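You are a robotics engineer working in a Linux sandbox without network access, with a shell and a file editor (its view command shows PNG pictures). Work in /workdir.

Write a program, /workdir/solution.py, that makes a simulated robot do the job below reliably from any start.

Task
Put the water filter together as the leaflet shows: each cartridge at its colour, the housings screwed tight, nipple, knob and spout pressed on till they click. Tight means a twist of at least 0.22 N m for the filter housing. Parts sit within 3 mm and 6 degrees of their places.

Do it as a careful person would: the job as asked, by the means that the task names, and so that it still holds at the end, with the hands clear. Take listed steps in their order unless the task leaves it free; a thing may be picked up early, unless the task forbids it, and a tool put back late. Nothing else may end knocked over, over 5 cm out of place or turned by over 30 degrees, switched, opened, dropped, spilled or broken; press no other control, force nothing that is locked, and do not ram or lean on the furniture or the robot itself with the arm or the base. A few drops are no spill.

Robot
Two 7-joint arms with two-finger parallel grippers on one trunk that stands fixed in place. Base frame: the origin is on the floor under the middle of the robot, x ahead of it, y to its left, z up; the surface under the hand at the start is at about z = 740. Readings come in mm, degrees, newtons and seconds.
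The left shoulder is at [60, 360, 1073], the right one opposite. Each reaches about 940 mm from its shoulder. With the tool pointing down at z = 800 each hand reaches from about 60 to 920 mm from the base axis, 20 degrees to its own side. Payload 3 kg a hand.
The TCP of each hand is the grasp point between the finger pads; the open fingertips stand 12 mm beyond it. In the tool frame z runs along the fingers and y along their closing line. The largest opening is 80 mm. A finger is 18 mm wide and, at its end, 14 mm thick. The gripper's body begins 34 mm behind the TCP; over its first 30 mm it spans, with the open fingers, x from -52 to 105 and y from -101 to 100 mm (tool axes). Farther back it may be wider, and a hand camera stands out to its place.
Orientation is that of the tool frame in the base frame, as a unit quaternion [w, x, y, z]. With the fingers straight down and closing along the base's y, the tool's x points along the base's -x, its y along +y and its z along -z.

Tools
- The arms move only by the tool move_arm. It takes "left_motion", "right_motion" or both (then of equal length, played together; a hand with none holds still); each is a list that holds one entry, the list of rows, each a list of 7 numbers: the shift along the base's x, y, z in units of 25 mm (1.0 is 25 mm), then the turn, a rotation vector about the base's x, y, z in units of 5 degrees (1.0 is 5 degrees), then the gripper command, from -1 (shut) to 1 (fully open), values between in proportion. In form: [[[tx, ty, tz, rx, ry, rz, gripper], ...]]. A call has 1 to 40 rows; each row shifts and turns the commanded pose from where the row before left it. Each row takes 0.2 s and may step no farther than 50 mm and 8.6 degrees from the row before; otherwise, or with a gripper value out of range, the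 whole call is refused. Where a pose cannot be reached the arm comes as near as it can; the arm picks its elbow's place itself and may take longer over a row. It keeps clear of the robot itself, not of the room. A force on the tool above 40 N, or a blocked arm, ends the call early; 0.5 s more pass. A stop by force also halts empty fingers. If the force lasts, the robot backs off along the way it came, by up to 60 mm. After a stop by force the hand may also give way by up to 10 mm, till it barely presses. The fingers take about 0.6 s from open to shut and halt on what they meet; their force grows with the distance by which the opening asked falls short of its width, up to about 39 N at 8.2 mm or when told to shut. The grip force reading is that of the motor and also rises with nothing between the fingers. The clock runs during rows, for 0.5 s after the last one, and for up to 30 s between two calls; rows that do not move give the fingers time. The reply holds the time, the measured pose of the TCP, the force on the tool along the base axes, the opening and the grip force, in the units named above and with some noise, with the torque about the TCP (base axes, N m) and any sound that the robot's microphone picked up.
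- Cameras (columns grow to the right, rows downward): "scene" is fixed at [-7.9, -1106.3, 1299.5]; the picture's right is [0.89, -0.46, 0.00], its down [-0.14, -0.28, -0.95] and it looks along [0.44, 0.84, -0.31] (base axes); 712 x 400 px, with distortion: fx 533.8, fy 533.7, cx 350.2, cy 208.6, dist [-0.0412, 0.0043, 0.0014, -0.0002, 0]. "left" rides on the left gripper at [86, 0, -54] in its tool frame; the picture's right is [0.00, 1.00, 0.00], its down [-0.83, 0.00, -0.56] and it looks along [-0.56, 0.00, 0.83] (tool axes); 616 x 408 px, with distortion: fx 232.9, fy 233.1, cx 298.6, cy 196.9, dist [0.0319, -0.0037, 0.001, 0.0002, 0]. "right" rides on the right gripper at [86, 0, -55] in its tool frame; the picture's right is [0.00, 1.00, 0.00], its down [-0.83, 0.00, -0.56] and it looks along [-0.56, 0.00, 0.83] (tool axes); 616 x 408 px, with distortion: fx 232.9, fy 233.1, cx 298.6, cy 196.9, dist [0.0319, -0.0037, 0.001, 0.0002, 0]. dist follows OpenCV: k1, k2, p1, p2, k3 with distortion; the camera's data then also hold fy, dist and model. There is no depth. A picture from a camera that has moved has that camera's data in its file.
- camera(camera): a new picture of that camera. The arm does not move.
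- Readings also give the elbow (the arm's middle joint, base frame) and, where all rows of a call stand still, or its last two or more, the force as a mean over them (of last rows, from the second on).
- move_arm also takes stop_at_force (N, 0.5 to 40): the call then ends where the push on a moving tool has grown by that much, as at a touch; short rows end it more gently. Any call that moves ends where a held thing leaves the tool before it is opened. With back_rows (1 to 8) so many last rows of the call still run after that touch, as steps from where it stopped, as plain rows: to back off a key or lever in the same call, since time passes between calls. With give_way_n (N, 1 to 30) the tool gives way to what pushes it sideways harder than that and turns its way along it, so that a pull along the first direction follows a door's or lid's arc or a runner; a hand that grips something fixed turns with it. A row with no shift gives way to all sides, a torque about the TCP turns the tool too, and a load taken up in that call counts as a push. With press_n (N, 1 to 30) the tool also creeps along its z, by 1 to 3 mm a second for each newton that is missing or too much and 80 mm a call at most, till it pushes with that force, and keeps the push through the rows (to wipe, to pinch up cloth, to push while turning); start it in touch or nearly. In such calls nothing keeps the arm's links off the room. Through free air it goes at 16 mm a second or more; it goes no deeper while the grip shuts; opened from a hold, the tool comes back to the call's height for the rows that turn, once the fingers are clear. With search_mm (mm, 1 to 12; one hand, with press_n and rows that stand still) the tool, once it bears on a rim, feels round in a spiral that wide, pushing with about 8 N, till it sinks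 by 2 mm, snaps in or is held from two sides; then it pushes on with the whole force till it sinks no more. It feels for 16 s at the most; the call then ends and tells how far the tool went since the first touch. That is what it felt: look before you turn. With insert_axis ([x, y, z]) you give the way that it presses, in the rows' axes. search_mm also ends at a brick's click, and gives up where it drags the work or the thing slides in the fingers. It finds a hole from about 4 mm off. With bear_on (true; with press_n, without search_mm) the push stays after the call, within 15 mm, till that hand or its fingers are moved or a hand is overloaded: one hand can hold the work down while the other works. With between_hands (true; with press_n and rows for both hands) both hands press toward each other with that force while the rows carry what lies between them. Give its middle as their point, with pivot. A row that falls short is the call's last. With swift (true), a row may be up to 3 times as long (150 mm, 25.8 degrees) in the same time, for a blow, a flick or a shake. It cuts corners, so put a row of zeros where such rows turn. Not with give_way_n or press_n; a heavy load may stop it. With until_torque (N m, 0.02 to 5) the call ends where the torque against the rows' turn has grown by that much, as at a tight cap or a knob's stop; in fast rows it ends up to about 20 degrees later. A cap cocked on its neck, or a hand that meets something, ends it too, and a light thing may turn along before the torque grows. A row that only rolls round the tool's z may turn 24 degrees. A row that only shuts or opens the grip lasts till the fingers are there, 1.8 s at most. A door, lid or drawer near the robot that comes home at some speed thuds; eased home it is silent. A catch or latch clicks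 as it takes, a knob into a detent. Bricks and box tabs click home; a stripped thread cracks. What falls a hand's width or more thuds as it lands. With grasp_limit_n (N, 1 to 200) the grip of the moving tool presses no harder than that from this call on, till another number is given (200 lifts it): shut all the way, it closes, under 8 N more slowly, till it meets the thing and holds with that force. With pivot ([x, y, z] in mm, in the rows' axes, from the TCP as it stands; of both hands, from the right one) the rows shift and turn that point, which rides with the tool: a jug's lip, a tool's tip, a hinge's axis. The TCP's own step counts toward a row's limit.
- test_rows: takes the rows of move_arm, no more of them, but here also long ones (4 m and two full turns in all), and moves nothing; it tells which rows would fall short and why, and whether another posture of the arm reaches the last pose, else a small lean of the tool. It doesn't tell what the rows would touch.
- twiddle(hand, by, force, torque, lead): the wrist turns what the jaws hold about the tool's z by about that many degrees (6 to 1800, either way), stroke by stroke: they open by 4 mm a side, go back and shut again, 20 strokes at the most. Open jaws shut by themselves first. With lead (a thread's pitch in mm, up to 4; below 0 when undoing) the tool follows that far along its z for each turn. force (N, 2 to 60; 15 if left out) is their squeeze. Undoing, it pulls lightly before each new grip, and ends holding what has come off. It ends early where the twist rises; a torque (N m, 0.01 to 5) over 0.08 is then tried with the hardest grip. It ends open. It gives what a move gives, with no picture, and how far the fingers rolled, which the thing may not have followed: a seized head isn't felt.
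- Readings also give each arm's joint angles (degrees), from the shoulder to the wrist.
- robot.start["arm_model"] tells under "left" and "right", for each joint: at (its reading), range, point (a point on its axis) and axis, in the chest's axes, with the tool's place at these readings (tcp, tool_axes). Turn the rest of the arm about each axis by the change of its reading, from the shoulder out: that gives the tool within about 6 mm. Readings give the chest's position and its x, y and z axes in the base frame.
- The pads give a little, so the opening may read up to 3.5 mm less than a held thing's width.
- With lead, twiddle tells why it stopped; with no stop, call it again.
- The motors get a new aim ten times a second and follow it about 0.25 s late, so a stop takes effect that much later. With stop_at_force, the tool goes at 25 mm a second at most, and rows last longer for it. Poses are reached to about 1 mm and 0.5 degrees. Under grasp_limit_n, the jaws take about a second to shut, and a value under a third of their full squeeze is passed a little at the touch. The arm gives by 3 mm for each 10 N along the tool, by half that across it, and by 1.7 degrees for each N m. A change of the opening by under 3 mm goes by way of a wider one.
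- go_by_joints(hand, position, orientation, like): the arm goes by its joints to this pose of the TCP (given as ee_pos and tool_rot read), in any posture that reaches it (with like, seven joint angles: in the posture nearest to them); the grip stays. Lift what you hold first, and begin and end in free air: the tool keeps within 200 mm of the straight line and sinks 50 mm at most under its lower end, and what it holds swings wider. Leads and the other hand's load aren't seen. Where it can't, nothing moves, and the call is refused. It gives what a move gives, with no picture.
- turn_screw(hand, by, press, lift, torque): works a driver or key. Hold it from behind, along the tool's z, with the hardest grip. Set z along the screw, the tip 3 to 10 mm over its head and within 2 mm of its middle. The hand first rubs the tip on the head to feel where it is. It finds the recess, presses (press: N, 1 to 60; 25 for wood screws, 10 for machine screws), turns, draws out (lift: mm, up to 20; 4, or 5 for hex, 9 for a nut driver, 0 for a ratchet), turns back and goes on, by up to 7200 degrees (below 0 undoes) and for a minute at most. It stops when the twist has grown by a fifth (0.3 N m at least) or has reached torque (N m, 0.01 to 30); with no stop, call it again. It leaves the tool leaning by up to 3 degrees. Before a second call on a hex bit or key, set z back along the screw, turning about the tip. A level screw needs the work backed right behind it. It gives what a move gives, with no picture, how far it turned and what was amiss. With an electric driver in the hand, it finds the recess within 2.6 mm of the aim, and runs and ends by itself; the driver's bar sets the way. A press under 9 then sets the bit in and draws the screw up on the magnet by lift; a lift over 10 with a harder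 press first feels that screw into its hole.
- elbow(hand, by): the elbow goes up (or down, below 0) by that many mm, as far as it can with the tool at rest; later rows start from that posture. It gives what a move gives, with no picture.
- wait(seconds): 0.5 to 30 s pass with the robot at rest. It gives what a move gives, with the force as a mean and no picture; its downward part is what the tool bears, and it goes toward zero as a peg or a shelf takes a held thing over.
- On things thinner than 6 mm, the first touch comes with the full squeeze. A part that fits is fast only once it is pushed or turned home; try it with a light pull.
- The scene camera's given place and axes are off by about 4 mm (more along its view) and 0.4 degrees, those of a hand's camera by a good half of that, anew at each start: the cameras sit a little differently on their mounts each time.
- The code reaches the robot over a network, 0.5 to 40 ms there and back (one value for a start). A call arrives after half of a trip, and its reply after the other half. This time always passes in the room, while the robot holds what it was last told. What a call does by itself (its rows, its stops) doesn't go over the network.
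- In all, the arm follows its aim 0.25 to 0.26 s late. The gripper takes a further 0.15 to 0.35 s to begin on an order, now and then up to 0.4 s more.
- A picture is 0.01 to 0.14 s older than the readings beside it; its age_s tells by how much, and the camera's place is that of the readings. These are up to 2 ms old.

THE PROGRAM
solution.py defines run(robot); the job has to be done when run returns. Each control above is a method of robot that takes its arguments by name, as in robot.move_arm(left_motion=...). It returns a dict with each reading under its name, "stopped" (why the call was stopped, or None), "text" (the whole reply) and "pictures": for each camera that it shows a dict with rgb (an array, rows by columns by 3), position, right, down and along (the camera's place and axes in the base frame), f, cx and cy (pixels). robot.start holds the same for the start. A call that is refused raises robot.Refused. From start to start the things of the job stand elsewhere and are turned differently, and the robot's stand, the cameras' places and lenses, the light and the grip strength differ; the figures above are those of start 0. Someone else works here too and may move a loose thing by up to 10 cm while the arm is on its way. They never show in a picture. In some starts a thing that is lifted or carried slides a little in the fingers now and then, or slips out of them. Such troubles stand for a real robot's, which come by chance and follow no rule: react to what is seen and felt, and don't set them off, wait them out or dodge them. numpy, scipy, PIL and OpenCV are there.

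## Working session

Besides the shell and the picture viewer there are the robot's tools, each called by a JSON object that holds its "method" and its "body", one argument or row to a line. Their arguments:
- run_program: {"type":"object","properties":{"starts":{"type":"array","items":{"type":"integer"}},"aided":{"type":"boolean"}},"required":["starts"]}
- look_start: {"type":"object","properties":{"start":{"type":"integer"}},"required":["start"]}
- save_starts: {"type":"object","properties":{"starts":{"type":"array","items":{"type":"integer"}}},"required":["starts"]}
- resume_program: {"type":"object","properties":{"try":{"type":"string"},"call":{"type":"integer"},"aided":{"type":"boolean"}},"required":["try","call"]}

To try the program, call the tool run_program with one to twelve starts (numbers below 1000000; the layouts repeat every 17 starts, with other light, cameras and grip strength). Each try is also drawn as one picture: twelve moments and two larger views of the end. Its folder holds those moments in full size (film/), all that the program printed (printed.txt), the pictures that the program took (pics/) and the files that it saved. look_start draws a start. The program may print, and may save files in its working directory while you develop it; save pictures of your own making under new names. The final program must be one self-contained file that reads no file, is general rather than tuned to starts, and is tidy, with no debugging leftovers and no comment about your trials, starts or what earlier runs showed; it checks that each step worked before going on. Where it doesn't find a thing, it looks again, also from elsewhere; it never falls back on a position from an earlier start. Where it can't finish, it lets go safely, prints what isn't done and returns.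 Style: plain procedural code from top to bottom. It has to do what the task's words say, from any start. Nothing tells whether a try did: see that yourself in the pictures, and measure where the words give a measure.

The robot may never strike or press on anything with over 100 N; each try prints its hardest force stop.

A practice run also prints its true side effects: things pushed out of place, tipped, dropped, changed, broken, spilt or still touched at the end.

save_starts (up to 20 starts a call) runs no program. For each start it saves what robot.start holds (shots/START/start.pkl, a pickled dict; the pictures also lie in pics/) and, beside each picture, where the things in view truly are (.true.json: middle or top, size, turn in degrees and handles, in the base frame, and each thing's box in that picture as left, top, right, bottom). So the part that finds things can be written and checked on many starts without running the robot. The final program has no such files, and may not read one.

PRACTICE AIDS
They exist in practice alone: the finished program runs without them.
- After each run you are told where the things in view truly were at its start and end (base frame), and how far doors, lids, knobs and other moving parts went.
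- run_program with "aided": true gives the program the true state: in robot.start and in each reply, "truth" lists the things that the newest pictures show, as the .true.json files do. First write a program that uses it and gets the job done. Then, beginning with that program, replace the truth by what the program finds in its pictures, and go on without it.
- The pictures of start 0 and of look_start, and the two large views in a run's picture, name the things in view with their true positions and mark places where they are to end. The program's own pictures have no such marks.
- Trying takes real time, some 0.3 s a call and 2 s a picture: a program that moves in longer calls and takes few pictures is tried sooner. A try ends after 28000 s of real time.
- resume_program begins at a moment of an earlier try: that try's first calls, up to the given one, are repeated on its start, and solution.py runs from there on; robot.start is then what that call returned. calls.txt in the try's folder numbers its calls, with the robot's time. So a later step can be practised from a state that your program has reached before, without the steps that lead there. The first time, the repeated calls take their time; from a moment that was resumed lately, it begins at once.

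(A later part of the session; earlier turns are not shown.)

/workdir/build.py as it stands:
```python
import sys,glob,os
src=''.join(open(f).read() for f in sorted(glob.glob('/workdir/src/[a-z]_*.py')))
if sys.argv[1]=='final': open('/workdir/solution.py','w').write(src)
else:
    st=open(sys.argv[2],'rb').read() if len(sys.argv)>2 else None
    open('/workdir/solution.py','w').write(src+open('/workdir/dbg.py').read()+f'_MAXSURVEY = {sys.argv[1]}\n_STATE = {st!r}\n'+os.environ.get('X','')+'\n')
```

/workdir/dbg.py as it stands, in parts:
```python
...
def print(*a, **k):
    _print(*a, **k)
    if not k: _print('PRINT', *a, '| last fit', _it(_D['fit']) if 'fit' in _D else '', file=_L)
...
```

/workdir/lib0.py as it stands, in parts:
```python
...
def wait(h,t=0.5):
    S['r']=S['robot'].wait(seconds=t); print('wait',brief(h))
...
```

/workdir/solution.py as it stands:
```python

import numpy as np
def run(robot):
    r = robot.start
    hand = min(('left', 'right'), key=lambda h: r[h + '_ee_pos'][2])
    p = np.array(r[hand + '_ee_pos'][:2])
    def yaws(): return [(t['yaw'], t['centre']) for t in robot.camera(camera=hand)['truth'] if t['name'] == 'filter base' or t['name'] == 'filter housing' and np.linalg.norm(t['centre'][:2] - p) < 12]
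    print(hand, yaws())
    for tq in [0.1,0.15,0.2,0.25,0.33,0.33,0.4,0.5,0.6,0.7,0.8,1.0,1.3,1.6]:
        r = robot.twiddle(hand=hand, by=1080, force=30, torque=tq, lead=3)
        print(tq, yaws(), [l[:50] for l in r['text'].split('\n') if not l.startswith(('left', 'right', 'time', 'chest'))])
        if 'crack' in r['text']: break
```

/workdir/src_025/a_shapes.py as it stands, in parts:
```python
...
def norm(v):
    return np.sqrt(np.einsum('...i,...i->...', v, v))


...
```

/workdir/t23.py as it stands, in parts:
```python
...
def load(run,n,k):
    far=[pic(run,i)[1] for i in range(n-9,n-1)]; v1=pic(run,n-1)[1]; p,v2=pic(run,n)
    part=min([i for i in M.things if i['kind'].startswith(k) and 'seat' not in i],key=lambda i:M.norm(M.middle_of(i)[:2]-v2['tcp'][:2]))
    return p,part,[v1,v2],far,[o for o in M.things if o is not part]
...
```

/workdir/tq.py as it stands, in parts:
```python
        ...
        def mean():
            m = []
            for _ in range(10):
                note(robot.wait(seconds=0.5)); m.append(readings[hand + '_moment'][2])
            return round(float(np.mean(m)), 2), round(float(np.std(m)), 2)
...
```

{"method": "resume_program", "body": {
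  "try": "025_start118",
  "call": 269,
  "aided": true
}}

```text
start 118: the program ran to its end; ended at 841 s after 29 calls; force stops 1, the hardest at 40 N; side effects: filter housing1 is still touched; picture: runs/029_start118/film.png
truly, at the start (base frame, mm): filter base middle [682.0, 90.0, 771.0], turned -171.0 degrees; sealing ring middle [618.0, 564.0, 758.0], turned -91.0 degrees; sediment cartridge middle [674.0, 295.0, 792.0], turned 61.0 degrees; sealing ring middle [616.0, 476.0, 758.0], turned -91.0 degrees; carbon cartridge middle [716.0, 599.0, 800.0], turned -170.0 degrees; sealing ring middle [615.0, 388.0, 758.0], turned -91.0 degrees; ceramic cartridge middle [681.0, 480.0, 800.0], turned -84.0 degrees; filter housing middle [765.0, -76.0, 811.0], turned 130.0 degrees; filter housing middle [763.0, -167.0, 811.0], turned 17.0 degrees; filter housing middle [755.0, -261.0, 811.0], turned -156.0 degrees; hose nipple middle [625.0, -58.0, 770.0], turned -172.0 degrees; flow knob middle [542.0, -130.0, 751.0], turned 48.0 degrees; swivel spout middle [643.0, -245.0, 838.0], turned -90.0 degrees; parts board middle [708.0, -165.0, 757.0], turned -90.0 degrees; parts board middle [701.0, 475.0, 753.0], turned -91.0 degrees
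truly, at the end (base frame, mm): filter base middle [681.0, 83.0, 771.0], turned -177.0 degrees; sealing ring middle [682.0, 57.0, 774.0], turned -103.0 degrees; sediment cartridge middle [769.0, 62.0, 838.0], turned 54.0 degrees; sealing ring middle [769.0, 61.0, 774.0], turned -122.0 degrees; carbon cartridge middle [683.0, 57.0, 838.0], turned -174.0 degrees; sealing ring middle [595.0, 53.0, 774.0], turned -98.0 degrees; ceramic cartridge middle [596.0, 52.0, 838.0], turned -89.0 degrees; filter housing middle [596.0, 53.0, 840.0], turned 113.0 degrees; filter housing middle [769.0, 61.0, 840.0], turned -12.0 degrees; filter housing middle [682.0, 57.0, 840.0], turned -170.0 degrees; hose nipple middle [625.0, -58.0, 770.0], turned -172.0 degrees; flow knob middle [542.0, -130.0, 751.0], turned 48.0 degrees; swivel spout middle [643.0, -245.0, 838.0], turned -90.0 degrees; leaflet middle [987.0, 172.0, 873.0], turned -93.0 degrees; parts board middle [708.0, -165.0, 757.0], turned -90.0 degrees; parts board middle [701.0, 475.0, 753.0], turned -91.0 degrees
3.0, 74.0, 840.0])] ['stops so far: 1, the hardest at 40 N', 'fingers rolled: 0.0', 'strokes: 2', 'stopped: the twist at the wrist rose to the torque']
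0.2 [(-172.0, [684.0, 86.0, 771.0]), (-4.0, [773.0, 73.0, 840.0])] ['stops so far: 1, the hardest at 40 N', 'fingers rolled: 0.0', 'strokes: 2', 'stopped: the twist at the wrist rose to the torque']
0.25 [(-172.0, [684.0, 86.0, 771.0]), (-3.0, [774.0, 73.0, 840.0])] ['stops so far: 1, the hardest at 40 N', 'fingers rolled: 0.0', 'strokes: 2', 'stopped: the twist at the wrist rose to the torque']
0.33 [(-172.0, [684.0, 86.0, 771.0]), (-3.0, [774.0, 73.0, 840.0])] ['stops so far: 1, the hardest at 40 N', 'fingers rolled: 0.0', 'strokes: 2', 'stopped: the twist at the wrist rose to the torque']
0.33 [(-172.0, [684.0, 86.0, 771.0]), (-3.0, [774.0, 73.0, 840.0])] ['stops so far: 1, the hardest at 40 N', 'fingers rolled: 0.0', 'strokes: 2', 'stopped: the twist at the wrist rose to the torque']
0.4 [(-172.0, [684.0, 86.0, 771.0]), (-4.0, [774.0, 73.0, 840.0])] ['stops so far: 1, the hardest at 40 N', 'fingers rolled: 0.0', 'strokes: 2', 'stopped: the twist at the wrist rose to the torque']
0.5 [(-172.0, [684.0, 86.0, 771.0]), (-5.0, [774.0, 74.0, 840.0])] ['stops so far: 1, the hardest at 40 N', 'fingers rolled: 0.0', 'strokes: 2', 'stopped: the twist at the wrist rose to the torque']
0.6 [(-172.0, [684.0, 86.0, 771.0]), (-5.0, [774.0, 73.0, 840.0])] ['stops so far: 1, the hardest at 40 N', 'fingers rolled: 0.0', 'strokes: 2', 'stopped: the twist at the wrist rose to the torque']
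0.7 [(-172.0, [684.0, 86.0, 771.0]), (-6.0, [774.0, 73.0, 840.0])] ['stops so far: 1, the hardest at 40 N', 'fingers rolled: 21.0', 'strokes: 2', 'stopped: the twist at the wrist rose to the torque']
0.8 [(-172.0, [684.0, 86.0, 771.0]), (-6.0, [774.0, 73.0, 840.0])] ['stops so far: 1, the hardest at 40 N', 'fingers rolled: 0.0', 'strokes: 2', 'stopped: the twist at the wrist rose to the torque']
1.0 [(-172.0, [684.0, 87.0, 771.0]), (-6.0, [774.0, 74.0, 840.0])] ['stops so far: 1, the hardest at 40 N', 'fingers rolled: 1.0', 'strokes: 2', 'stopped: the twist at the wrist rose to the torque']
1.3 [(-175.0, [684.0, 86.0, 771.0]), (-10.0, [773.0, 67.0, 840.0])] ['stops so far: 1, the hardest at 40 N', 'fingers rolled: 43.0', 'strokes: 3', 'stopped: the twist at the wrist rose to the torque']
1.6 [(-177.0, [681.0, 83.0, 771.0])] ['stops so far: 1, the hardest at 40 N', 'fingers rolled: 88.0', 'strokes: 2', 'stopped: the grip shut on nothing']
```

```bash
cd /workdir && head -3 runs/029_start118/printed.txt | cut -c1-200; cat > tq3.py <<'E'
import sys
open('solution.py','w').write('''
import numpy as np
from scipy.spatial.transform import Rotation
def run(robot):
    r = robot.start
    hand = min(('left', 'right'), key=lambda h: r[h + '_ee_pos'][2])
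    p = np.array(r[hand + '_ee_pos'][:2])
    def tr(): return [t for t in robot.camera(camera=hand)['truth'] if t['name'] == 'filter base' or t['name'] == 'filter housing' and np.linalg.norm(t['centre'][:2] - p) < 12]
    def mv(rows, **k): return robot.move_arm(**{hand + '_motion': [rows]}, **k)
    def yaw(r):
        w, x, y, z = r[hand + '_tool_rot']; R = Rotation.from_quat([x, y, z, w]).as_matrix(); return np.degrees(np.arctan2(R[1, 0], R[0, 0]))
    c = np.array(tr()[1]['centre'][:2])
    r = mv([[*((c - p) / 25), 0, 0, 0, 0, 0.8]])
    r = mv([[0] * 6 + [-1]], grasp_limit_n=%s); y0 = yaw(r)
    for step in %s:
        mv([[0, 0, 0, 0, 0, step / 5, -1]])
        m = []
        for _ in range(8):
            r = robot.wait(seconds=0.5); m.append(r[hand + '_moment'][2])
        t = tr()
        print(f"{yaw(r) - y0:.1f}:{np.mean(m):.2f}~{np.std(m):.2f}:{t[0]['yaw']:.0f}/{t[1]['yaw']:.0f}", end='  ')
        if np.mean(m) > 0.7: break
''' % (sys.argv[1], sys.argv[2]))
E
python3 tq3.py 16 "[0]+[1]*12+[3]*6+[-3]*6+[-1]*24"
```

```text
left [(-171.0, [683.0, 87.0, 771.0]), (6.0, [773.0, 74.0, 846.0])]
0.1 [(-171.0, [683.0, 87.0, 771.0]), (-3.0, [773.0, 74.0, 840.0])] ['stops so far: 1, the hardest at 40 N', 'fingers rolled: 685.0', 'strokes: 8', 'stopped: the twist at the wrist rose to the torque']
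0.15 [(-171.0, [683.0, 86.0, 771.0]), (-3.0, [773.0, 74.0, 840.0])] ['stops so far: 1, the hardest at 40 N', 'fingers rolled: 0.0', 'strokes: 2', 'stopped: the twist at the wrist rose to the torque']
```

{"method": "resume_program", "body": {
  "try": "025_start118",
  "call": 270,
  "aided": true
}}

```text
start 118: the program ran to its end; ended at 1091 s after 493 calls; force stops 0; side effects: filter housing1 is still touched; picture: runs/030_start118/film.png
truly, at the start (base frame, mm): filter base middle [682.0, 90.0, 771.0], turned -171.0 degrees; sealing ring middle [618.0, 564.0, 758.0], turned -91.0 degrees; sediment cartridge middle [674.0, 295.0, 792.0], turned 61.0 degrees; sealing ring middle [616.0, 476.0, 758.0], turned -91.0 degrees; carbon cartridge middle [716.0, 599.0, 800.0], turned -170.0 degrees; sealing ring middle [615.0, 388.0, 758.0], turned -91.0 degrees; ceramic cartridge middle [681.0, 480.0, 800.0], turned -84.0 degrees; filter housing middle [765.0, -76.0, 811.0], turned 130.0 degrees; filter housing middle [763.0, -167.0, 811.0], turned 17.0 degrees; filter housing middle [755.0, -261.0, 811.0], turned -156.0 degrees; hose nipple middle [625.0, -58.0, 770.0], turned -172.0 degrees; flow knob middle [542.0, -130.0, 751.0], turned 48.0 degrees; swivel spout middle [643.0, -245.0, 838.0], turned -90.0 degrees; parts board middle [708.0, -165.0, 757.0], turned -90.0 degrees; parts board middle [701.0, 475.0, 753.0], turned -91.0 degrees
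truly, at the end (base frame, mm): filter base middle [683.0, 87.0, 771.0], turned -171.0 degrees; sealing ring middle [686.0, 61.0, 774.0], turned -97.0 degrees; sediment cartridge middle [773.0, 74.0, 838.0], turned 60.0 degrees; sealing ring middle [773.0, 73.0, 774.0], turned -117.0 degrees; carbon cartridge middle [687.0, 61.0, 838.0], turned -166.0 degrees; sealing ring middle [600.0, 49.0, 774.0], turned -92.0 degrees; ceramic cartridge middle [601.0, 48.0, 838.0], turned -84.0 degrees; filter housing middle [601.0, 48.0, 840.0], turned 119.0 degrees; filter housing middle [773.0, 74.0, 840.0], turned -4.0 degrees; filter housing middle [687.0, 61.0, 840.0], turned -164.0 degrees; hose nipple middle [625.0, -58.0, 770.0], turned -172.0 degrees; flow knob middle [542.0, -130.0, 751.0], turned 48.0 degrees; swivel spout middle [643.0, -245.0, 838.0], turned -90.0 degrees; leaflet middle [987.0, 172.0, 873.0], turned -93.0 degrees; parts board middle [708.0, -165.0, 757.0], turned -90.0 degrees; parts board middle [701.0, 475.0, 753.0], turned -91.0 degrees
0.1:0.03~0.11:-171/-3  1.0:-0.12~0.16:-171/-3  2.0:-0.15~0.12:-171/-3  2.8:-0.17~0.11:-171/-2  3.7:-0.16~0.14:-171/-2  4.9:-0.12~0.11:-171/-1  5.8:-0.12~0.12:-171/-1  6.7:-0.14~0.08:-171/0  7.7:-0.14~0.07:-171/1  8.9:-0.11~0.07:-171/2  9.9:-0.08~0.04:-171/3  10.7:-0.05~0.03:-171/4  11.8:-0.04~0.03:-171/5  14.7:-0.02~0.01:-171/8  17.9:-0.01~0.03:-171/11  20.9:-0.01~0.03:-171/14  23.8:0.01~0.03:-171/17  26.9:0.01~0.02:-171/20  29.9:-0.01~0.02:-171/23  26.8:-0.00~0.03:-171/20  24.1:0.00~0.03:-171/17  20.9:-0.01~0.02:-171/14  18.1:0.01~0.03:-171/12  15.1:0.02~0.02:-171/8  12.1:0.04~0.02:-171/6  11.3:0.04~0.03:-171/5  9.8:0.07~0.04:-171/3  8.9:0.09~0.04:-171/2  8.0:0.12~0.03:-171/2  7.1:0.16~0.06:-171/1  6.3:0.16~0.06:-171/0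  5.1:0.14~0.12:-171/0  4.1:0.14~0.12:-171/-1  3.2:0.23~0.11:-171/-1  2.2:0.14~0.19:-171/-1  1.1:0.10~0.25:-171/-2  0.2:0.24~0.24:-171/-2  -0.8:0.24~0.19:-171/-3  -1.6:0.14~0.10:-171/-3  -2.8:0.23~0.20:-171/-3  -3.7:0.22~0.17:-171/-3  -4.9:0.13~0.10:-171/-3  -5.6:0.11~0.11:-171/-4  -6.8:0.14~0.17:-171/-4  -7.9:0.05~0.16:-171/-4  -8.9:0.14~0.20:-171/-4  -9.9:0.12~0.14:-171/-4  -10.7:0.11~0.16:-171/-4  -11.8:0.06~0.19:-171/-4
```

```bash
cd /workdir && python3 tq3.py 20 "[0]+[1]*14"
```

```text
(no output)
```

{"method": "resume_program", "body": {
  "try": "025_start118",
  "call": 219,
  "aided": true
}}

```text
start 118: the program ran to its end; ended at 655 s after 153 calls; force stops 1, the hardest at 40 N; side effects: filter housing2 is still touched; picture: runs/031_start118/film.png
truly, at the start (base frame, mm): filter base middle [682.0, 90.0, 771.0], turned -171.0 degrees; sealing ring middle [618.0, 564.0, 758.0], turned -91.0 degrees; sediment cartridge middle [674.0, 295.0, 792.0], turned 61.0 degrees; sealing ring middle [616.0, 476.0, 758.0], turned -91.0 degrees; carbon cartridge middle [716.0, 599.0, 800.0], turned -170.0 degrees; sealing ring middle [615.0, 388.0, 758.0], turned -91.0 degrees; ceramic cartridge middle [681.0, 480.0, 800.0], turned -84.0 degrees; filter housing middle [765.0, -76.0, 811.0], turned 130.0 degrees; filter housing middle [763.0, -167.0, 811.0], turned 17.0 degrees; filter housing middle [755.0, -261.0, 811.0], turned -156.0 degrees; hose nipple middle [625.0, -58.0, 770.0], turned -172.0 degrees; flow knob middle [542.0, -130.0, 751.0], turned 48.0 degrees; swivel spout middle [643.0, -245.0, 838.0], turned -90.0 degrees; parts board middle [708.0, -165.0, 757.0], turned -90.0 degrees; parts board middle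 [701.0, 475.0, 753.0], turned -91.0 degrees
truly, at the end (base frame, mm): filter base middle [683.0, 88.0, 771.0], turned -171.0 degrees; sealing ring middle [686.0, 62.0, 774.0], turned -96.0 degrees; sediment cartridge middle [772.0, 76.0, 838.0], turned 60.0 degrees; sealing ring middle [773.0, 75.0, 774.0], turned -116.0 degrees; carbon cartridge middle [687.0, 62.0, 838.0], turned -165.0 degrees; sealing ring middle [600.0, 49.0, 774.0], turned -92.0 degrees; ceramic cartridge middle [601.0, 48.0, 838.0], turned -84.0 degrees; filter housing middle [601.0, 48.0, 840.0], turned 119.0 degrees; filter housing middle [763.0, -167.0, 811.0], turned 17.0 degrees; filter housing middle [687.0, 62.0, 840.0], turned -149.0 degrees; hose nipple middle [625.0, -58.0, 770.0], turned -172.0 degrees; flow knob middle [542.0, -130.0, 751.0], turned 48.0 degrees; parts board middle [708.0, -165.0, 757.0], turned -90.0 degrees; leaflet middle [987.0, 172.0, 873.0], turned -93.0 degrees; parts board middle [701.0, 475.0, 753.0], turned -91.0 degrees
0.0:-0.02~0.20:-171/-164  1.1:-0.01~0.21:-171/-163  2.0:0.03~0.16:-171/-162  3.1:0.02~0.10:-171/-161  4.1:0.05~0.10:-171/-160  5.0:0.01~0.08:-171/-159  6.2:0.02~0.06:-171/-158  7.1:-0.02~0.02:-171/-156  7.9:0.02~0.05:-171/-155  8.9:-0.02~0.03:-171/-154  10.0:-0.00~0.04:-171/-153  10.9:0.00~0.04:-171/-152  12.0:-0.01~0.05:-171/-151  13.0:-0.00~0.03:-171/-150  14.0:-0.01~0.04:-171/-149
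```

```bash
cd /workdir && export OMP_NUM_THREADS=1 && X='
def _ladder(r, robot, plan, started):
    hand = plan["hand"]
    def yaws():
        T = robot.camera(camera=hand)["truth"]
        b = [t for t in T if t["name"] == "filter base"]; h = [t for t in T if t["name"] == "filter housing" and norm(vec(*t["centre"][:2]) - plan["goal"]["pos"][:2]) < 12]
        return "%s/%s" % (b[0]["yaw"] if b else None, h[0]["yaw"] if h else None) + (" %s" % b[0]["centre"][:2] if b else "")
    out = ["rolled %s" % readings.get("fingers rolled"), yaws()]
    for tq in (0.6, 0.6, 0.8, 1.0):
        s = note(robot.twiddle(hand=hand, by=90, force=30, torque=tq, lead=PITCH))
        out.append("| %s r%.0f %s%s %s" % (tq, readings.get("fingers rolled", -1), "" if "torque" in (s or "") else s, " CRACK" * ("crack" in readings["text"]), yaws()))
    _log("LADDER", *out)
    if sum(s[0] == "housing" for s in filled) == 2: raise SystemError("enough")
_wrap("screw_tight", _ladder)
' python3 build.py 6
```

```text
(no output)
```

{"method": "run_program", "body": {
  "starts": [117,118,119,121,125,103],
  "aided": true
}}

```text
start 117: the program ran to its end; ended at 770 s after 280 calls; force stops 0; side effects: none; picture: runs/032_start117/film.png
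truly, at the start (base frame, mm): filter base middle [717.0, 44.0, 771.0], turned -99.0 degrees; sealing ring middle [598.0, 445.0, 758.0], turned -94.0 degrees; sediment cartridge middle [685.0, 233.0, 800.0], turned 145.0 degrees; sealing ring middle [592.0, 357.0, 758.0], turned -94.0 degrees; carbon cartridge middle [784.0, 417.0, 800.0], turned 43.0 degrees; sealing ring middle [585.0, 270.0, 758.0], turned -94.0 degrees; ceramic cartridge middle [699.0, 377.0, 800.0], turned -130.0 degrees; filter housing middle [797.0, -183.0, 811.0], turned -89.0 degrees; filter housing middle [798.0, -271.0, 811.0], turned -89.0 degrees; filter housing middle [791.0, -389.0, 811.0], turned 22.0 degrees; hose nipple middle [596.0, -114.0, 762.0], turned -159.0 degrees; flow knob middle [553.0, -220.0, 756.0], turned -152.0 degrees; swivel spout middle [649.0, -353.0, 838.0], turned -89.0 degrees; parts board middle [713.0, -272.0, 757.0], turned -89.0 degrees; parts board middle [677.0, 351.0, 753.0], turned -94.0 degrees
truly, at the end (base frame, mm): filter base middle [711.0, 43.0, 771.0], turned -101.0 degrees; sealing ring middle [736.0, 38.0, 774.0], turned -95.0 degrees; sealing ring middle [719.0, -46.0, 774.0], turned -94.0 degrees; carbon cartridge middle [736.0, 38.0, 838.0], turned 6.0 degrees; ceramic cartridge middle [719.0, -47.0, 838.0], turned -137.0 degrees; filter housing middle [736.0, 38.0, 840.0], turned -106.0 degrees; filter housing middle [753.0, 123.0, 840.0], turned -98.0 degrees; filter housing middle [719.0, -47.0, 840.0], turned 5.0 degrees; hose nipple middle [596.0, -114.0, 762.0], turned -159.0 degrees; flow knob middle [553.0, -220.0, 756.0], turned -152.0 degrees; swivel spout middle [649.0, -353.0, 838.0], turned -89.0 degrees; leaflet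 middle [1009.0, 46.0, 873.0], turned -83.0 degrees; parts board middle [713.0, -272.0, 757.0], turned -89.0 degrees; parts board middle [677.0, 351.0, 753.0], turned -94.0 degrees
^^^^^^
  File "solution.py", line 1815, in run
    carry(robot, plan)
    ~~~~~^^^^^^^^^^^^^
  File "solution.py", line 1876, in new
    r = old(*a, **k)
  File "solution.py", line 1760, in carry
    screw_tight(robot, plan, started)
    ~~~~~~~~~~~^^^^^^^^^^^^^^^^^^^^^^
  File "solution.py", line 1877, in new
    if after: after(r, *a, **k)
              ~~~~~^^^^^^^^^^^^
  File "solution.py", line 1936, in _ladder
    if sum(s[0] == "housing" for s in filled) == 2: raise SystemError("enough")
                                                    ^^^^^^^^^^^^^^^^^^^^^^^^^^^
SystemError: enough

start 118: the program ran to its end; ended at 739 s after 264 calls; force stops 0; side effects: none; picture: runs/032_start118/film.png
truly, at the start (base frame, mm): filter base middle [682.0, 90.0, 771.0], turned -171.0 degrees; sealing ring middle [618.0, 564.0, 758.0], turned -91.0 degrees; sediment cartridge middle [674.0, 295.0, 792.0], turned 61.0 degrees; sealing ring middle [616.0, 476.0, 758.0], turned -91.0 degrees; carbon cartridge middle [716.0, 599.0, 800.0], turned -170.0 degrees; sealing ring middle [615.0, 388.0, 758.0], turned -91.0 degrees; ceramic cartridge middle [681.0, 480.0, 800.0], turned -84.0 degrees; filter housing middle [765.0, -76.0, 811.0], turned 130.0 degrees; filter housing middle [763.0, -167.0, 811.0], turned 17.0 degrees; filter housing middle [755.0, -261.0, 811.0], turned -156.0 degrees; hose nipple middle [625.0, -58.0, 770.0], turned -172.0 degrees; flow knob middle [542.0, -130.0, 751.0], turned 48.0 degrees; swivel spout middle [643.0, -245.0, 838.0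], turned -90.0 degrees; parts board middle [708.0, -165.0, 757.0], turned -90.0 degrees; parts board middle [701.0, 475.0, 753.0], turned -91.0 degrees
truly, at the end (base frame, mm): filter base middle [680.0, 89.0, 771.0], turned -174.0 degrees; sealing ring middle [683.0, 62.0, 774.0], turned -92.0 degrees; sediment cartridge middle [769.0, 72.0, 838.0], turned 61.0 degrees; sealing ring middle [768.0, 72.0, 774.0], turned -131.0 degrees; carbon cartridge middle [683.0, 63.0, 838.0], turned -174.0 degrees; sealing ring middle [597.0, 54.0, 774.0], turned -98.0 degrees; ceramic cartridge middle [596.0, 54.0, 838.0], turned -90.0 degrees; filter housing middle [596.0, 54.0, 840.0], turned 113.0 degrees; filter housing middle [769.0, 72.0, 840.0], turned -8.0 degrees; filter housing middle [683.0, 63.0, 840.0], turned -170.0 degrees; hose nipple middle [625.0, -58.0, 770.0], turned -172.0 degrees; flow knob middle [542.0, -130.0, 751.0], turned 48.0 degrees; swivel spout middle [643.0, -245.0, 838.0], turned -90.0 degrees; leaflet middle [987.0, 172.0, 873.0], turned -93.0 degrees; parts board middle [708.0, -165.0, 757.0], turned -90.0 degrees; parts board middle [701.0, 475.0, 753.0], turned -91.0 degrees
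^^^^^^
  File "solution.py", line 1815, in run
    carry(robot, plan)
    ~~~~~^^^^^^^^^^^^^
  File "solution.py", line 1876, in new
    r = old(*a, **k)
  File "solution.py", line 1760, in carry
    screw_tight(robot, plan, started)
    ~~~~~~~~~~~^^^^^^^^^^^^^^^^^^^^^^
  File "solution.py", line 1877, in new
    if after: after(r, *a, **k)
              ~~~~~^^^^^^^^^^^^
  File "solution.py", line 1936, in _ladder
    if sum(s[0] == "housing" for s in filled) == 2: raise SystemError("enough")
                                                    ^^^^^^^^^^^^^^^^^^^^^^^^^^^
SystemError: enough

start 119: the program ran to its end; ended at 897 s after 337 calls; force stops 0; side effects: none; picture: runs/032_start119/film.png
truly, at the start (base frame, mm): filter base middle [530.0, 54.0, 771.0], turned 75.0 degrees; sealing ring middle [500.0, 473.0, 758.0], turned -87.0 degrees; sediment cartridge middle [589.0, 289.0, 800.0], turned 31.0 degrees; sealing ring middle [504.0, 385.0, 758.0], turned -87.0 degrees; carbon cartridge middle [574.0, 499.0, 800.0], turned 18.0 degrees; sealing ring middle [508.0, 297.0, 758.0], turned -87.0 degrees; ceramic cartridge middle [679.0, 455.0, 800.0], turned -85.0 degrees; filter housing middle [712.0, -168.0, 811.0], turned -56.0 degrees; filter housing middle [711.0, -286.0, 811.0], turned 159.0 degrees; filter housing middle [655.0, -416.0, 803.0], turned -82.0 degrees; hose nipple middle [566.0, -160.0, 770.0], turned -121.0 degrees; flow knob middle [568.0, -235.0, 759.0], turned 38.0 degrees; swivel spout middle [534.0, -335.0, 838.0], turned -90.0 degrees; parts board middle [599.0, -255.0, 757.0], turned -90.0 degrees; parts board middle [589.0, 389.0, 753.0], turned -87.0 degrees
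truly, at the end (base frame, mm): filter base middle [514.0, 57.0, 771.0], turned 76.0 degrees; sealing ring middle [510.0, 147.0, 774.0], turned 164.0 degrees; sediment cartridge middle [468.0, -21.0, 838.0], turned 37.0 degrees; sealing ring middle [467.0, -21.0, 774.0], turned -84.0 degrees; carbon cartridge middle [489.0, 64.0, 838.0], turned 19.0 degrees; sealing ring middle [489.0, 63.0, 774.0], turned -105.0 degrees; ceramic cartridge middle [509.0, 148.0, 838.0], turned -76.0 degrees; filter housing middle [467.0, -21.0, 840.0], turned -65.0 degrees; filter housing middle [510.0, 148.0, 840.0], turned 149.0 degrees; filter housing middle [488.0, 64.0, 840.0], turned -96.0 degrees; hose nipple middle [566.0, -160.0, 770.0], turned -121.0 degrees; flow knob middle [568.0, -235.0, 759.0], turned 38.0 degrees; swivel spout middle [534.0, -335.0, 838.0], turned -90.0 degrees; parts board middle [599.0, -255.0, 757.0], turned -90.0 degrees; parts board middle [589.0, 389.0, 753.0], turned -87.0 degrees; leaflet middle [886.0, -2.0, 873.0], turned -86.0 degrees
Looking again: the ring does not look right on its seat
Looking again: the ring does not look right on its seat
Looking again: a move was stopped: stopped in row 8 (right hand): the held thing left the tool; the commanded pose is now the measured one
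Looking again: the housing does not look right on its seat
^^^^^^
  File "solution.py", line 1815, in run
    carry(robot, plan)
    ~~~~~^^^^^^^^^^^^^
  File "solution.py", line 1876, in new
    r = old(*a, **k)
  File "solution.py", line 1760, in carry
    screw_tight(robot, plan, started)
    ~~~~~~~~~~~^^^^^^^^^^^^^^^^^^^^^^
  File "solution.py", line 1877, in new
    if after: after(r, *a, **k)
              ~~~~~^^^^^^^^^^^^
  File "solution.py", line 1936, in _ladder
    if sum(s[0] == "housing" for s in filled) == 2: raise SystemError("enough")
                                                    ^^^^^^^^^^^^^^^^^^^^^^^^^^^
SystemError: enough

start 121: the program ran to its end; ended at 885 s after 328 calls; force stops 0; side effects: none; picture: runs/032_start121/film.png
truly, at the start (base frame, mm): filter base middle [697.0, 88.0, 771.0], turned 141.0 degrees; sealing ring middle [610.0, 503.0, 758.0], turned -88.0 degrees; sediment cartridge middle [726.0, 225.0, 757.0], turned 150.0 degrees; sealing ring middle [612.0, 415.0, 758.0], turned -88.0 degrees; carbon cartridge middle [726.0, 611.0, 757.0], turned -173.0 degrees; sealing ring middle [615.0, 327.0, 758.0], turned -88.0 degrees; ceramic cartridge middle [706.0, 459.0, 800.0], turned -16.0 degrees; filter housing middle [824.0, -131.0, 811.0], turned 97.0 degrees; filter housing middle [766.0, -211.0, 811.0], turned 165.0 degrees; filter housing middle [773.0, -300.0, 811.0], turned -172.0 degrees; hose nipple middle [598.0, -132.0, 770.0], turned -132.0 degrees; flow knob middle [536.0, -164.0, 751.0], turned 154.0 degrees; swivel spout middle [643.0, -295.0, 838.0], turned -90.0 degrees; parts board middle [697.0, 418.0, 753.0], turned -88.0 degrees; parts board middle [708.0, -215.0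, 757.0], turned -90.0 degrees
truly, at the end (base frame, mm): filter base middle [691.0, 79.0, 771.0], turned 134.0 degrees; sealing ring middle [612.0, 124.0, 774.0], turned -95.0 degrees; sediment cartridge middle [733.0, -1.0, 838.0], turned 59.0 degrees; sealing ring middle [732.0, -2.0, 774.0], turned -70.0 degrees; carbon cartridge middle [672.0, 61.0, 838.0], turned -154.0 degrees; ceramic cartridge middle [612.0, 123.0, 838.0], turned -27.0 degrees; filter housing middle [672.0, 61.0, 840.0], turned 75.0 degrees; filter housing middle [612.0, 124.0, 840.0], turned 150.0 degrees; filter housing middle [732.0, -2.0, 840.0], turned -2.0 degrees; hose nipple middle [598.0, -132.0, 770.0], turned -132.0 degrees; flow knob middle [536.0, -164.0, 751.0], turned 154.0 degrees; swivel spout middle [643.0, -295.0, 838.0], turned -90.0 degrees; parts board middle [708.0, -215.0, 757.0], turned -90.0 degrees; leaflet middle [987.0, 143.0, 873.0], turned -86.0 degrees; parts board middle [697.0, 418.0, 753.0], turned -88.0 degrees
Looking again: a move was stopped: stopped in row 15 (right hand): the held thing left the tool; the commanded pose is now the measured one
^^^^^^
  File "solution.py", line 1815, in run
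    carry(robot, plan)
    ~~~~~^^^^^^^^^^^^^
  File "solution.py", line 1876, in new
    r = old(*a, **k)
  File "solution.py", line 1760, in carry
    screw_tight(robot, plan, started)
    ~~~~~~~~~~~^^^^^^^^^^^^^^^^^^^^^^
  File "solution.py", line 1877, in new
    if after: after(r, *a, **k)
              ~~~~~^^^^^^^^^^^^
  File "solution.py", line 1936, in _ladder
    if sum(s[0] == "housing" for s in filled) == 2: raise SystemError("enough")
                                                    ^^^^^^^^^^^^^^^^^^^^^^^^^^^
SystemError: enough

start 125: the program ran to its end; ended at 877 s after 310 calls; force stops 0; side effects: none; picture: runs/032_start125/film.png
truly, at the start (base frame, mm): filter base middle [663.0, 82.0, 771.0], turned 80.0 degrees; sealing ring middle [527.0, 539.0, 758.0], turned -95.0 degrees; sediment cartridge middle [488.0, 160.0, 792.0], turned 168.0 degrees; sealing ring middle [519.0, 451.0, 758.0], turned -95.0 degrees; carbon cartridge middle [684.0, 554.0, 800.0], turned -136.0 degrees; sealing ring middle [512.0, 364.0, 758.0], turned -95.0 degrees; ceramic cartridge middle [614.0, 446.0, 800.0], turned 23.0 degrees; filter housing middle [693.0, -127.0, 811.0], turned -90.0 degrees; filter housing middle [682.0, -248.0, 811.0], turned 1.0 degrees; filter housing middle [530.0, -401.0, 803.0], turned 41.0 degrees; hose nipple middle [478.0, -87.0, 770.0], turned 116.0 degrees; flow knob middle [465.0, -256.0, 759.0], turned 116.0 degrees; swivel spout middle [543.0, -295.0, 838.0], turned -90.0 degrees; parts board middle [608.0, -215.0, 757.0], turned -90.0 degrees; parts board middle [604.0, 444.0, 753.0], turned -95.0 degrees
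truly, at the end (base frame, mm): filter base middle [656.0, 82.0, 771.0], turned 75.0 degrees; sealing ring middle [609.0, 5.0, 774.0], turned -101.0 degrees; sediment cartridge middle [609.0, 4.0, 838.0], turned 174.0 degrees; sealing ring middle [654.0, 171.0, 774.0], turned -121.0 degrees; carbon cartridge middle [632.0, 88.0, 838.0], turned -141.0 degrees; ceramic cartridge middle [653.0, 172.0, 838.0], turned 22.0 degrees; filter housing middle [609.0, 4.0, 840.0], turned -104.0 degrees; filter housing middle [631.0, 88.0, 840.0], turned -18.0 degrees; filter housing middle [653.0, 172.0, 840.0], turned 32.0 degrees; hose nipple middle [478.0, -87.0, 770.0], turned 116.0 degrees; flow knob middle [465.0, -256.0, 759.0], turned 116.0 degrees; swivel spout middle [543.0, -295.0, 838.0], turned -90.0 degrees; leaflet middle [892.0, 130.0, 873.0], turned -92.0 degrees; parts board middle [604.0, 444.0, 753.0], turned -95.0 degrees; parts board middle [608.0, -215.0, 757.0], turned -90.0 degrees
Looking again: a move was stopped: stopped in row 14 (left hand): the held thing left the tool; the commanded pose is now the measured one
Looking again: the ring is not in the fingers
Looking again: the housing did not come up: stopped in row 9 (right hand): the held thing left the tool; the commanded pose is now the measured one
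^^^^^^
  File "solution.py", line 1815, in run
    carry(robot, plan)
    ~~~~~^^^^^^^^^^^^^
  File "solution.py", line 1876, in new
    r = old(*a, **k)
  File "solution.py", line 1760, in carry
    screw_tight(robot, plan, started)
    ~~~~~~~~~~~^^^^^^^^^^^^^^^^^^^^^^
  File "solution.py", line 1877, in new
    if after: after(r, *a, **k)
              ~~~~~^^^^^^^^^^^^
  File "solution.py", line 1936, in _ladder
    if sum(s[0] == "housing" for s in filled) == 2: raise SystemError("enough")
                                                    ^^^^^^^^^^^^^^^^^^^^^^^^^^^
SystemError: enough

start 103: the program ran to its end; ended at 810 s after 299 calls; force stops 0; side effects: none; picture: runs/032_start103/film.png
truly, at the start (base frame, mm): filter base middle [661.0, 45.0, 771.0], turned 0.0 degrees; sealing ring middle [621.0, 497.0, 758.0], turned -100.0 degrees; sediment cartridge middle [677.0, 325.0, 800.0], turned 0.0 degrees; sealing ring middle [606.0, 411.0, 758.0], turned -100.0 degrees; carbon cartridge middle [804.0, 593.0, 757.0], turned -15.0 degrees; sealing ring middle [591.0, 324.0, 758.0], turned -100.0 degrees; ceramic cartridge middle [722.0, 432.0, 800.0], turned -103.0 degrees; filter housing middle [863.0, -57.0, 767.0], turned 154.0 degrees; filter housing middle [717.0, -205.0, 811.0], turned 57.0 degrees; filter housing middle [754.0, -318.0, 811.0], turned -117.0 degrees; hose nipple middle [627.0, -112.0, 770.0], turned 80.0 degrees; flow knob middle [535.0, -122.0, 754.0], turned 85.0 degrees; swivel spout middle [619.0, -300.0, 838.0], turned -99.0 degrees; parts board middle [696.0, -231.0, 757.0], turned -99.0 degrees; parts board middle [689.0, 396.0, 753.0], turned -100.0 degrees
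truly, at the end (base frame, mm): filter base middle [659.0, 44.0, 771.0], turned -4.0 degrees; sealing ring middle [573.0, 77.0, 774.0], turned -109.0 degrees; sediment cartridge middle [574.0, 76.0, 838.0], turned -3.0 degrees; sealing ring middle [746.0, 65.0, 774.0], turned -99.0 degrees; carbon cartridge middle [661.0, 70.0, 838.0], turned -61.0 degrees; sealing ring middle [661.0, 70.0, 774.0], turned -103.0 degrees; ceramic cartridge middle [747.0, 64.0, 838.0], turned -107.0 degrees; filter housing middle [747.0, 64.0, 840.0], turned 48.0 degrees; filter housing middle [574.0, 77.0, 840.0], turned 48.0 degrees; filter housing middle [661.0, 70.0, 840.0], turned -137.0 degrees; hose nipple middle [627.0, -112.0, 770.0], turned 80.0 degrees; flow knob middle [535.0, -122.0, 754.0], turned 85.0 degrees; swivel spout middle [619.0, -300.0, 838.0], turned -99.0 degrees; leaflet middle [1022.0, 113.0, 873.0], turned -81.0 degrees; parts board middle [696.0, -231.0, 757.0], turned -99.0 degrees; parts board middle [689.0, 396.0, 753.0], turned -100.0 degrees
^^^^^^
  File "solution.py", line 1815, in run
    carry(robot, plan)
    ~~~~~^^^^^^^^^^^^^
  File "solution.py", line 1876, in new
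    r = old(*a, **k)
  File "solution.py", line 1760, in carry
    screw_tight(robot, plan, started)
    ~~~~~~~~~~~^^^^^^^^^^^^^^^^^^^^^^
  File "solution.py", line 1877, in new
    if after: after(r, *a, **k)
              ~~~~~^^^^^^^^^^^^
  File "solution.py", line 1936, in _ladder
    if sum(s[0] == "housing" for s in filled) == 2: raise SystemError("enough")
                                                    ^^^^^^^^^^^^^^^^^^^^^^^^^^^
SystemError: enough
```

```bash
cd /workdir && grep LADDER runs/032*/log.txt | sed 's/runs.032_start//; s/.log.txt:LADDER//; s/\.0\b//g'
```

```text
103 rolled 715 0/-130 [661, 45] | 0.6 r1  -1/-132 [660, 44] | 0.6 r1  -1/-134 [659, 44] | 0.8 r0  -2/-135 [659, 43] | 1 r0  -2/-135 [659, 44]
103 rolled 736 -2/59 [659, 44] | 0.6 r1  -2/54 [659, 44] | 0.6 r1  -2/53 [659, 44] | 0.8 r1  -2/52 [659, 44] | 1 r90 None -3/49 [657, 44]
103 rolled 682 -3/56 [658, 44] | 0.6 r7  -3/53 [658, 44] | 0.6 r1  -3/52 [658, 44] | 0.8 r51  -4/49 [658, 44] | 1 r0  -4/48 [659, 44]
117 rolled 722 -99/16 [717, 43] | 0.6 r1  -99/13 [717, 43] | 0.6 r1  -99/11 [717, 43] | 0.8 r1  -99/9 [717, 43] | 1 r90 None -102/5 [715, 42]
117 rolled 729 -100/-90 [712, 44] | 0.6 r1  -100/-95 [712, 43] | 0.6 r1  -100/-96 [711, 42] | 0.8 r60 the grip shut on nothing -100/-97 [711, 43] | 1 r0 the jaws are shut, and hold nothing -100/-97 [711, 43]
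117 rolled 724 -101/-105 [711, 43] | 0.6 r1  -101/-105 [711, 43] | 0.6 r28  -101/-106 [711, 43] | 0.8 r0  -101/-105 [711, 43] | 1 r36  -101/-106 [711, 43]
118 rolled 719 -172/121 [681, 90] | 0.6 r1  -172/116 [681, 90] | 0.6 r0  -172/116 [681, 90] | 0.8 r0  -172/116 [681, 90] | 1 r46  -173/114 [680, 89]
118 rolled 736 -173/-163 [680, 89] | 0.6 r1  -173/-164 [680, 89] | 0.6 r27  -174/-169 [679, 89] | 0.8 r0  -174/-169 [679, 89] | 1 r0  -174/-170 [679, 89]
118 rolled 681 -174/-5 [680, 89] | 0.6 r1  -174/-2 [680, 89] | 0.6 r7  -174/-7 [680, 89] | 0.8 r0  -174/-8 [680, 89] | 1 r0  -174/-8 [680, 89]
119 rolled 724 75/-66 [530, 53] | 0.6 r1  75/-66 [530, 53] | 0.6 r1  75/-66 [530, 53] | 0.8 r0  75/-66 [530, 53] | 1 r0  75/-66 [530, 53]
119 rolled 719 75/153 [530, 54] | 0.6 r0  76/152 [526, 54] | 0.6 r0  77/152 [524, 55] | 0.8 r0  77/150 [524, 55] | 1 r0  77/None [521, 55]
119 rolled 0 77/150 [520, 56] | 0.6 r0  77/150 [519, 56] | 0.6 r0  78/150 [519, 57] | 0.8 r0  78/150 [518, 57] | 1 r1  78/150 [517, 58]
119 rolled 728 77/-94 [516, 58] | 0.6 r0  77/-93 [516, 58] | 0.6 r0  77/-93 [515, 58] | 0.8 r1  77/-93 [515, 58] | 1 r90 None 76/-96 [514, 57]
121 rolled 719 141/162 [697, 87] | 0.6 r0  141/160 [697, 87] | 0.6 r0  142/159 [696, 87] | 0.8 r0  142/159 [695, 86] | 1 r1  142/158 [694, 86]
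121 rolled 714 142/90 [694, 85] | 0.6 r1  142/87 [694, 85] | 0.6 r30  141/85 [693, 85] | 0.8 r30  138/80 [692, 83] | 1 r49  136/78 [692, 82]
121 rolled 714 136/7 [692, 82] | 0.6 r41  135/2 [692, 81] | 0.6 r40  135/1 [691, 80] | 0.8 r1  135/0 [691, 80] | 1 r90 None 134/-2 [691, 79]
125 rolled 715 80/-6 [662, 82] | 0.6 r22  79/-11 [662, 82] | 0.6 r42  79/-12 [662, 82] | 0.8 r90 None 79/-14 [661, 81] | 1 r90 None 77/-16 [660, 82]
125 rolled 725 77/-100 [659, 81] | 0.6 r1  77/-101 [659, 81] | 0.6 r40  76/-102 [658, 81] | 0.8 r29  76/-103 [657, 81] | 1 r90 None 75/-104 [657, 81]
125 rolled 714 75/36 [657, 81] | 0.6 r1  75/34 [657, 81] | 0.6 r0  75/34 [656, 81] | 0.8 r21  75/32 [656, 82] | 1 r0  75/32 [656, 82]
```

```bash
cd /workdir
cat > tq4.py <<'E'
import sys
open('solution.py','w').write('''
import numpy as np, pickle
from scipy.spatial.transform import Rotation
def run(robot):
    r = robot.start
    hand = min(('left', 'right'), key=lambda h: r[h + '_ee_pos'][2])
    p = np.array(r[hand + '_ee_pos'][:2])
    def tr(): return [t for t in robot.camera(camera=hand)['truth'] if t['name'] == 'filter base' or t['name'] == 'filter housing' and np.linalg.norm(t['centre'][:2] - p) < 12]
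    def mv(rows, **k): return robot.move_arm(**{hand + '_motion': [rows]}, **k)
    def yaw(r):
        w, x, y, z = r[hand + '_tool_rot']; R = Rotation.from_quat([x, y, z, w]).as_matrix(); return np.degrees(np.arctan2(R[1, 0], R[0, 0]))
    c = np.array(tr()[1]['centre'][:2])
    r = mv([[*((c - p) / 25), 0, 0, 0, 0, 0.8]])
    r = mv([[0] * 6 + [-1]], grasp_limit_n=%s); y0 = yaw(r); out = []
    for step in %s:
        r = mv([[0, 0, 0, 0, 0, step / 5, -1]])
        m = [r[hand + '_wrist_force'] + r[hand + '_moment']]; text = r['text']
        for _ in range(15):
            r = robot.wait(seconds=0.5); m.append(r[hand + '_wrist_force'] + r[hand + '_moment']); text += r['text']
        t = tr()
        out.append((yaw(r) - y0, t[0]['yaw'], t[1]['yaw'], m, 'heard' in text))
        pickle.dump(out, open('curve.pkl', 'wb'))
''' % (sys.argv[1], sys.argv[2]))
E
python3 tq4.py 200 "[0]+[4]*4+[-2]*3+[-1]*24"
cat > cv.py <<'E'
import pickle,sys,numpy as np
np.set_printoptions(precision=2,suppress=True,linewidth=200)
for y,b,h,m,snd in pickle.load(open(f'runs/{sys.argv[1]}/curve.pkl','rb')):
    m=np.array(m); print(f'{y:5.1f} {b:.0f} {h:4.0f} Fm',m[:,:3].mean(0).round(),'sd',m[:,:3].std(0).round(),m[:,3:5].std(0),f'Mz {m[:,5].mean():.2f}',' '.join(f'{x*100:.0f}' for x in m[:,5]),snd*'SOUND')
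E
```

```text
(no output)
```

{"method": "resume_program", "body": {
  "try": "025_start118",
  "call": 219,
  "aided": true
}}

```text
start 118: the program ran to its end; ended at 1033 s after 547 calls; force stops 0; side effects: filter housing2 is still touched; picture: runs/033_start118/film.png
truly, at the start (base frame, mm): filter base middle [682.0, 90.0, 771.0], turned -171.0 degrees; sealing ring middle [618.0, 564.0, 758.0], turned -91.0 degrees; sediment cartridge middle [674.0, 295.0, 792.0], turned 61.0 degrees; sealing ring middle [616.0, 476.0, 758.0], turned -91.0 degrees; carbon cartridge middle [716.0, 599.0, 800.0], turned -170.0 degrees; sealing ring middle [615.0, 388.0, 758.0], turned -91.0 degrees; ceramic cartridge middle [681.0, 480.0, 800.0], turned -84.0 degrees; filter housing middle [765.0, -76.0, 811.0], turned 130.0 degrees; filter housing middle [763.0, -167.0, 811.0], turned 17.0 degrees; filter housing middle [755.0, -261.0, 811.0], turned -156.0 degrees; hose nipple middle [625.0, -58.0, 770.0], turned -172.0 degrees; flow knob middle [542.0, -130.0, 751.0], turned 48.0 degrees; swivel spout middle [643.0, -245.0, 838.0], turned -90.0 degrees; parts board middle [708.0, -165.0, 757.0], turned -90.0 degrees; parts board middle [701.0, 475.0, 753.0], turned -91.0 degrees
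truly, at the end (base frame, mm): filter base middle [683.0, 87.0, 771.0], turned -171.0 degrees; sealing ring middle [686.0, 62.0, 774.0], turned -98.0 degrees; sediment cartridge middle [772.0, 76.0, 838.0], turned 60.0 degrees; sealing ring middle [773.0, 75.0, 774.0], turned -116.0 degrees; carbon cartridge middle [687.0, 61.0, 838.0], turned -165.0 degrees; sealing ring middle [600.0, 49.0, 774.0], turned -92.0 degrees; ceramic cartridge middle [601.0, 48.0, 838.0], turned -84.0 degrees; filter housing middle [601.0, 48.0, 840.0], turned 120.0 degrees; filter housing middle [763.0, -167.0, 811.0], turned 17.0 degrees; filter housing middle [687.0, 62.0, 840.0], turned -167.0 degrees; flow knob middle [542.0, -130.0, 751.0], turned 48.0 degrees; parts board middle [708.0, -165.0, 757.0], turned -90.0 degrees; leaflet middle [987.0, 172.0, 873.0], turned -93.0 degrees; parts board middle [701.0, 475.0, 753.0], turned -91.0 degrees
```

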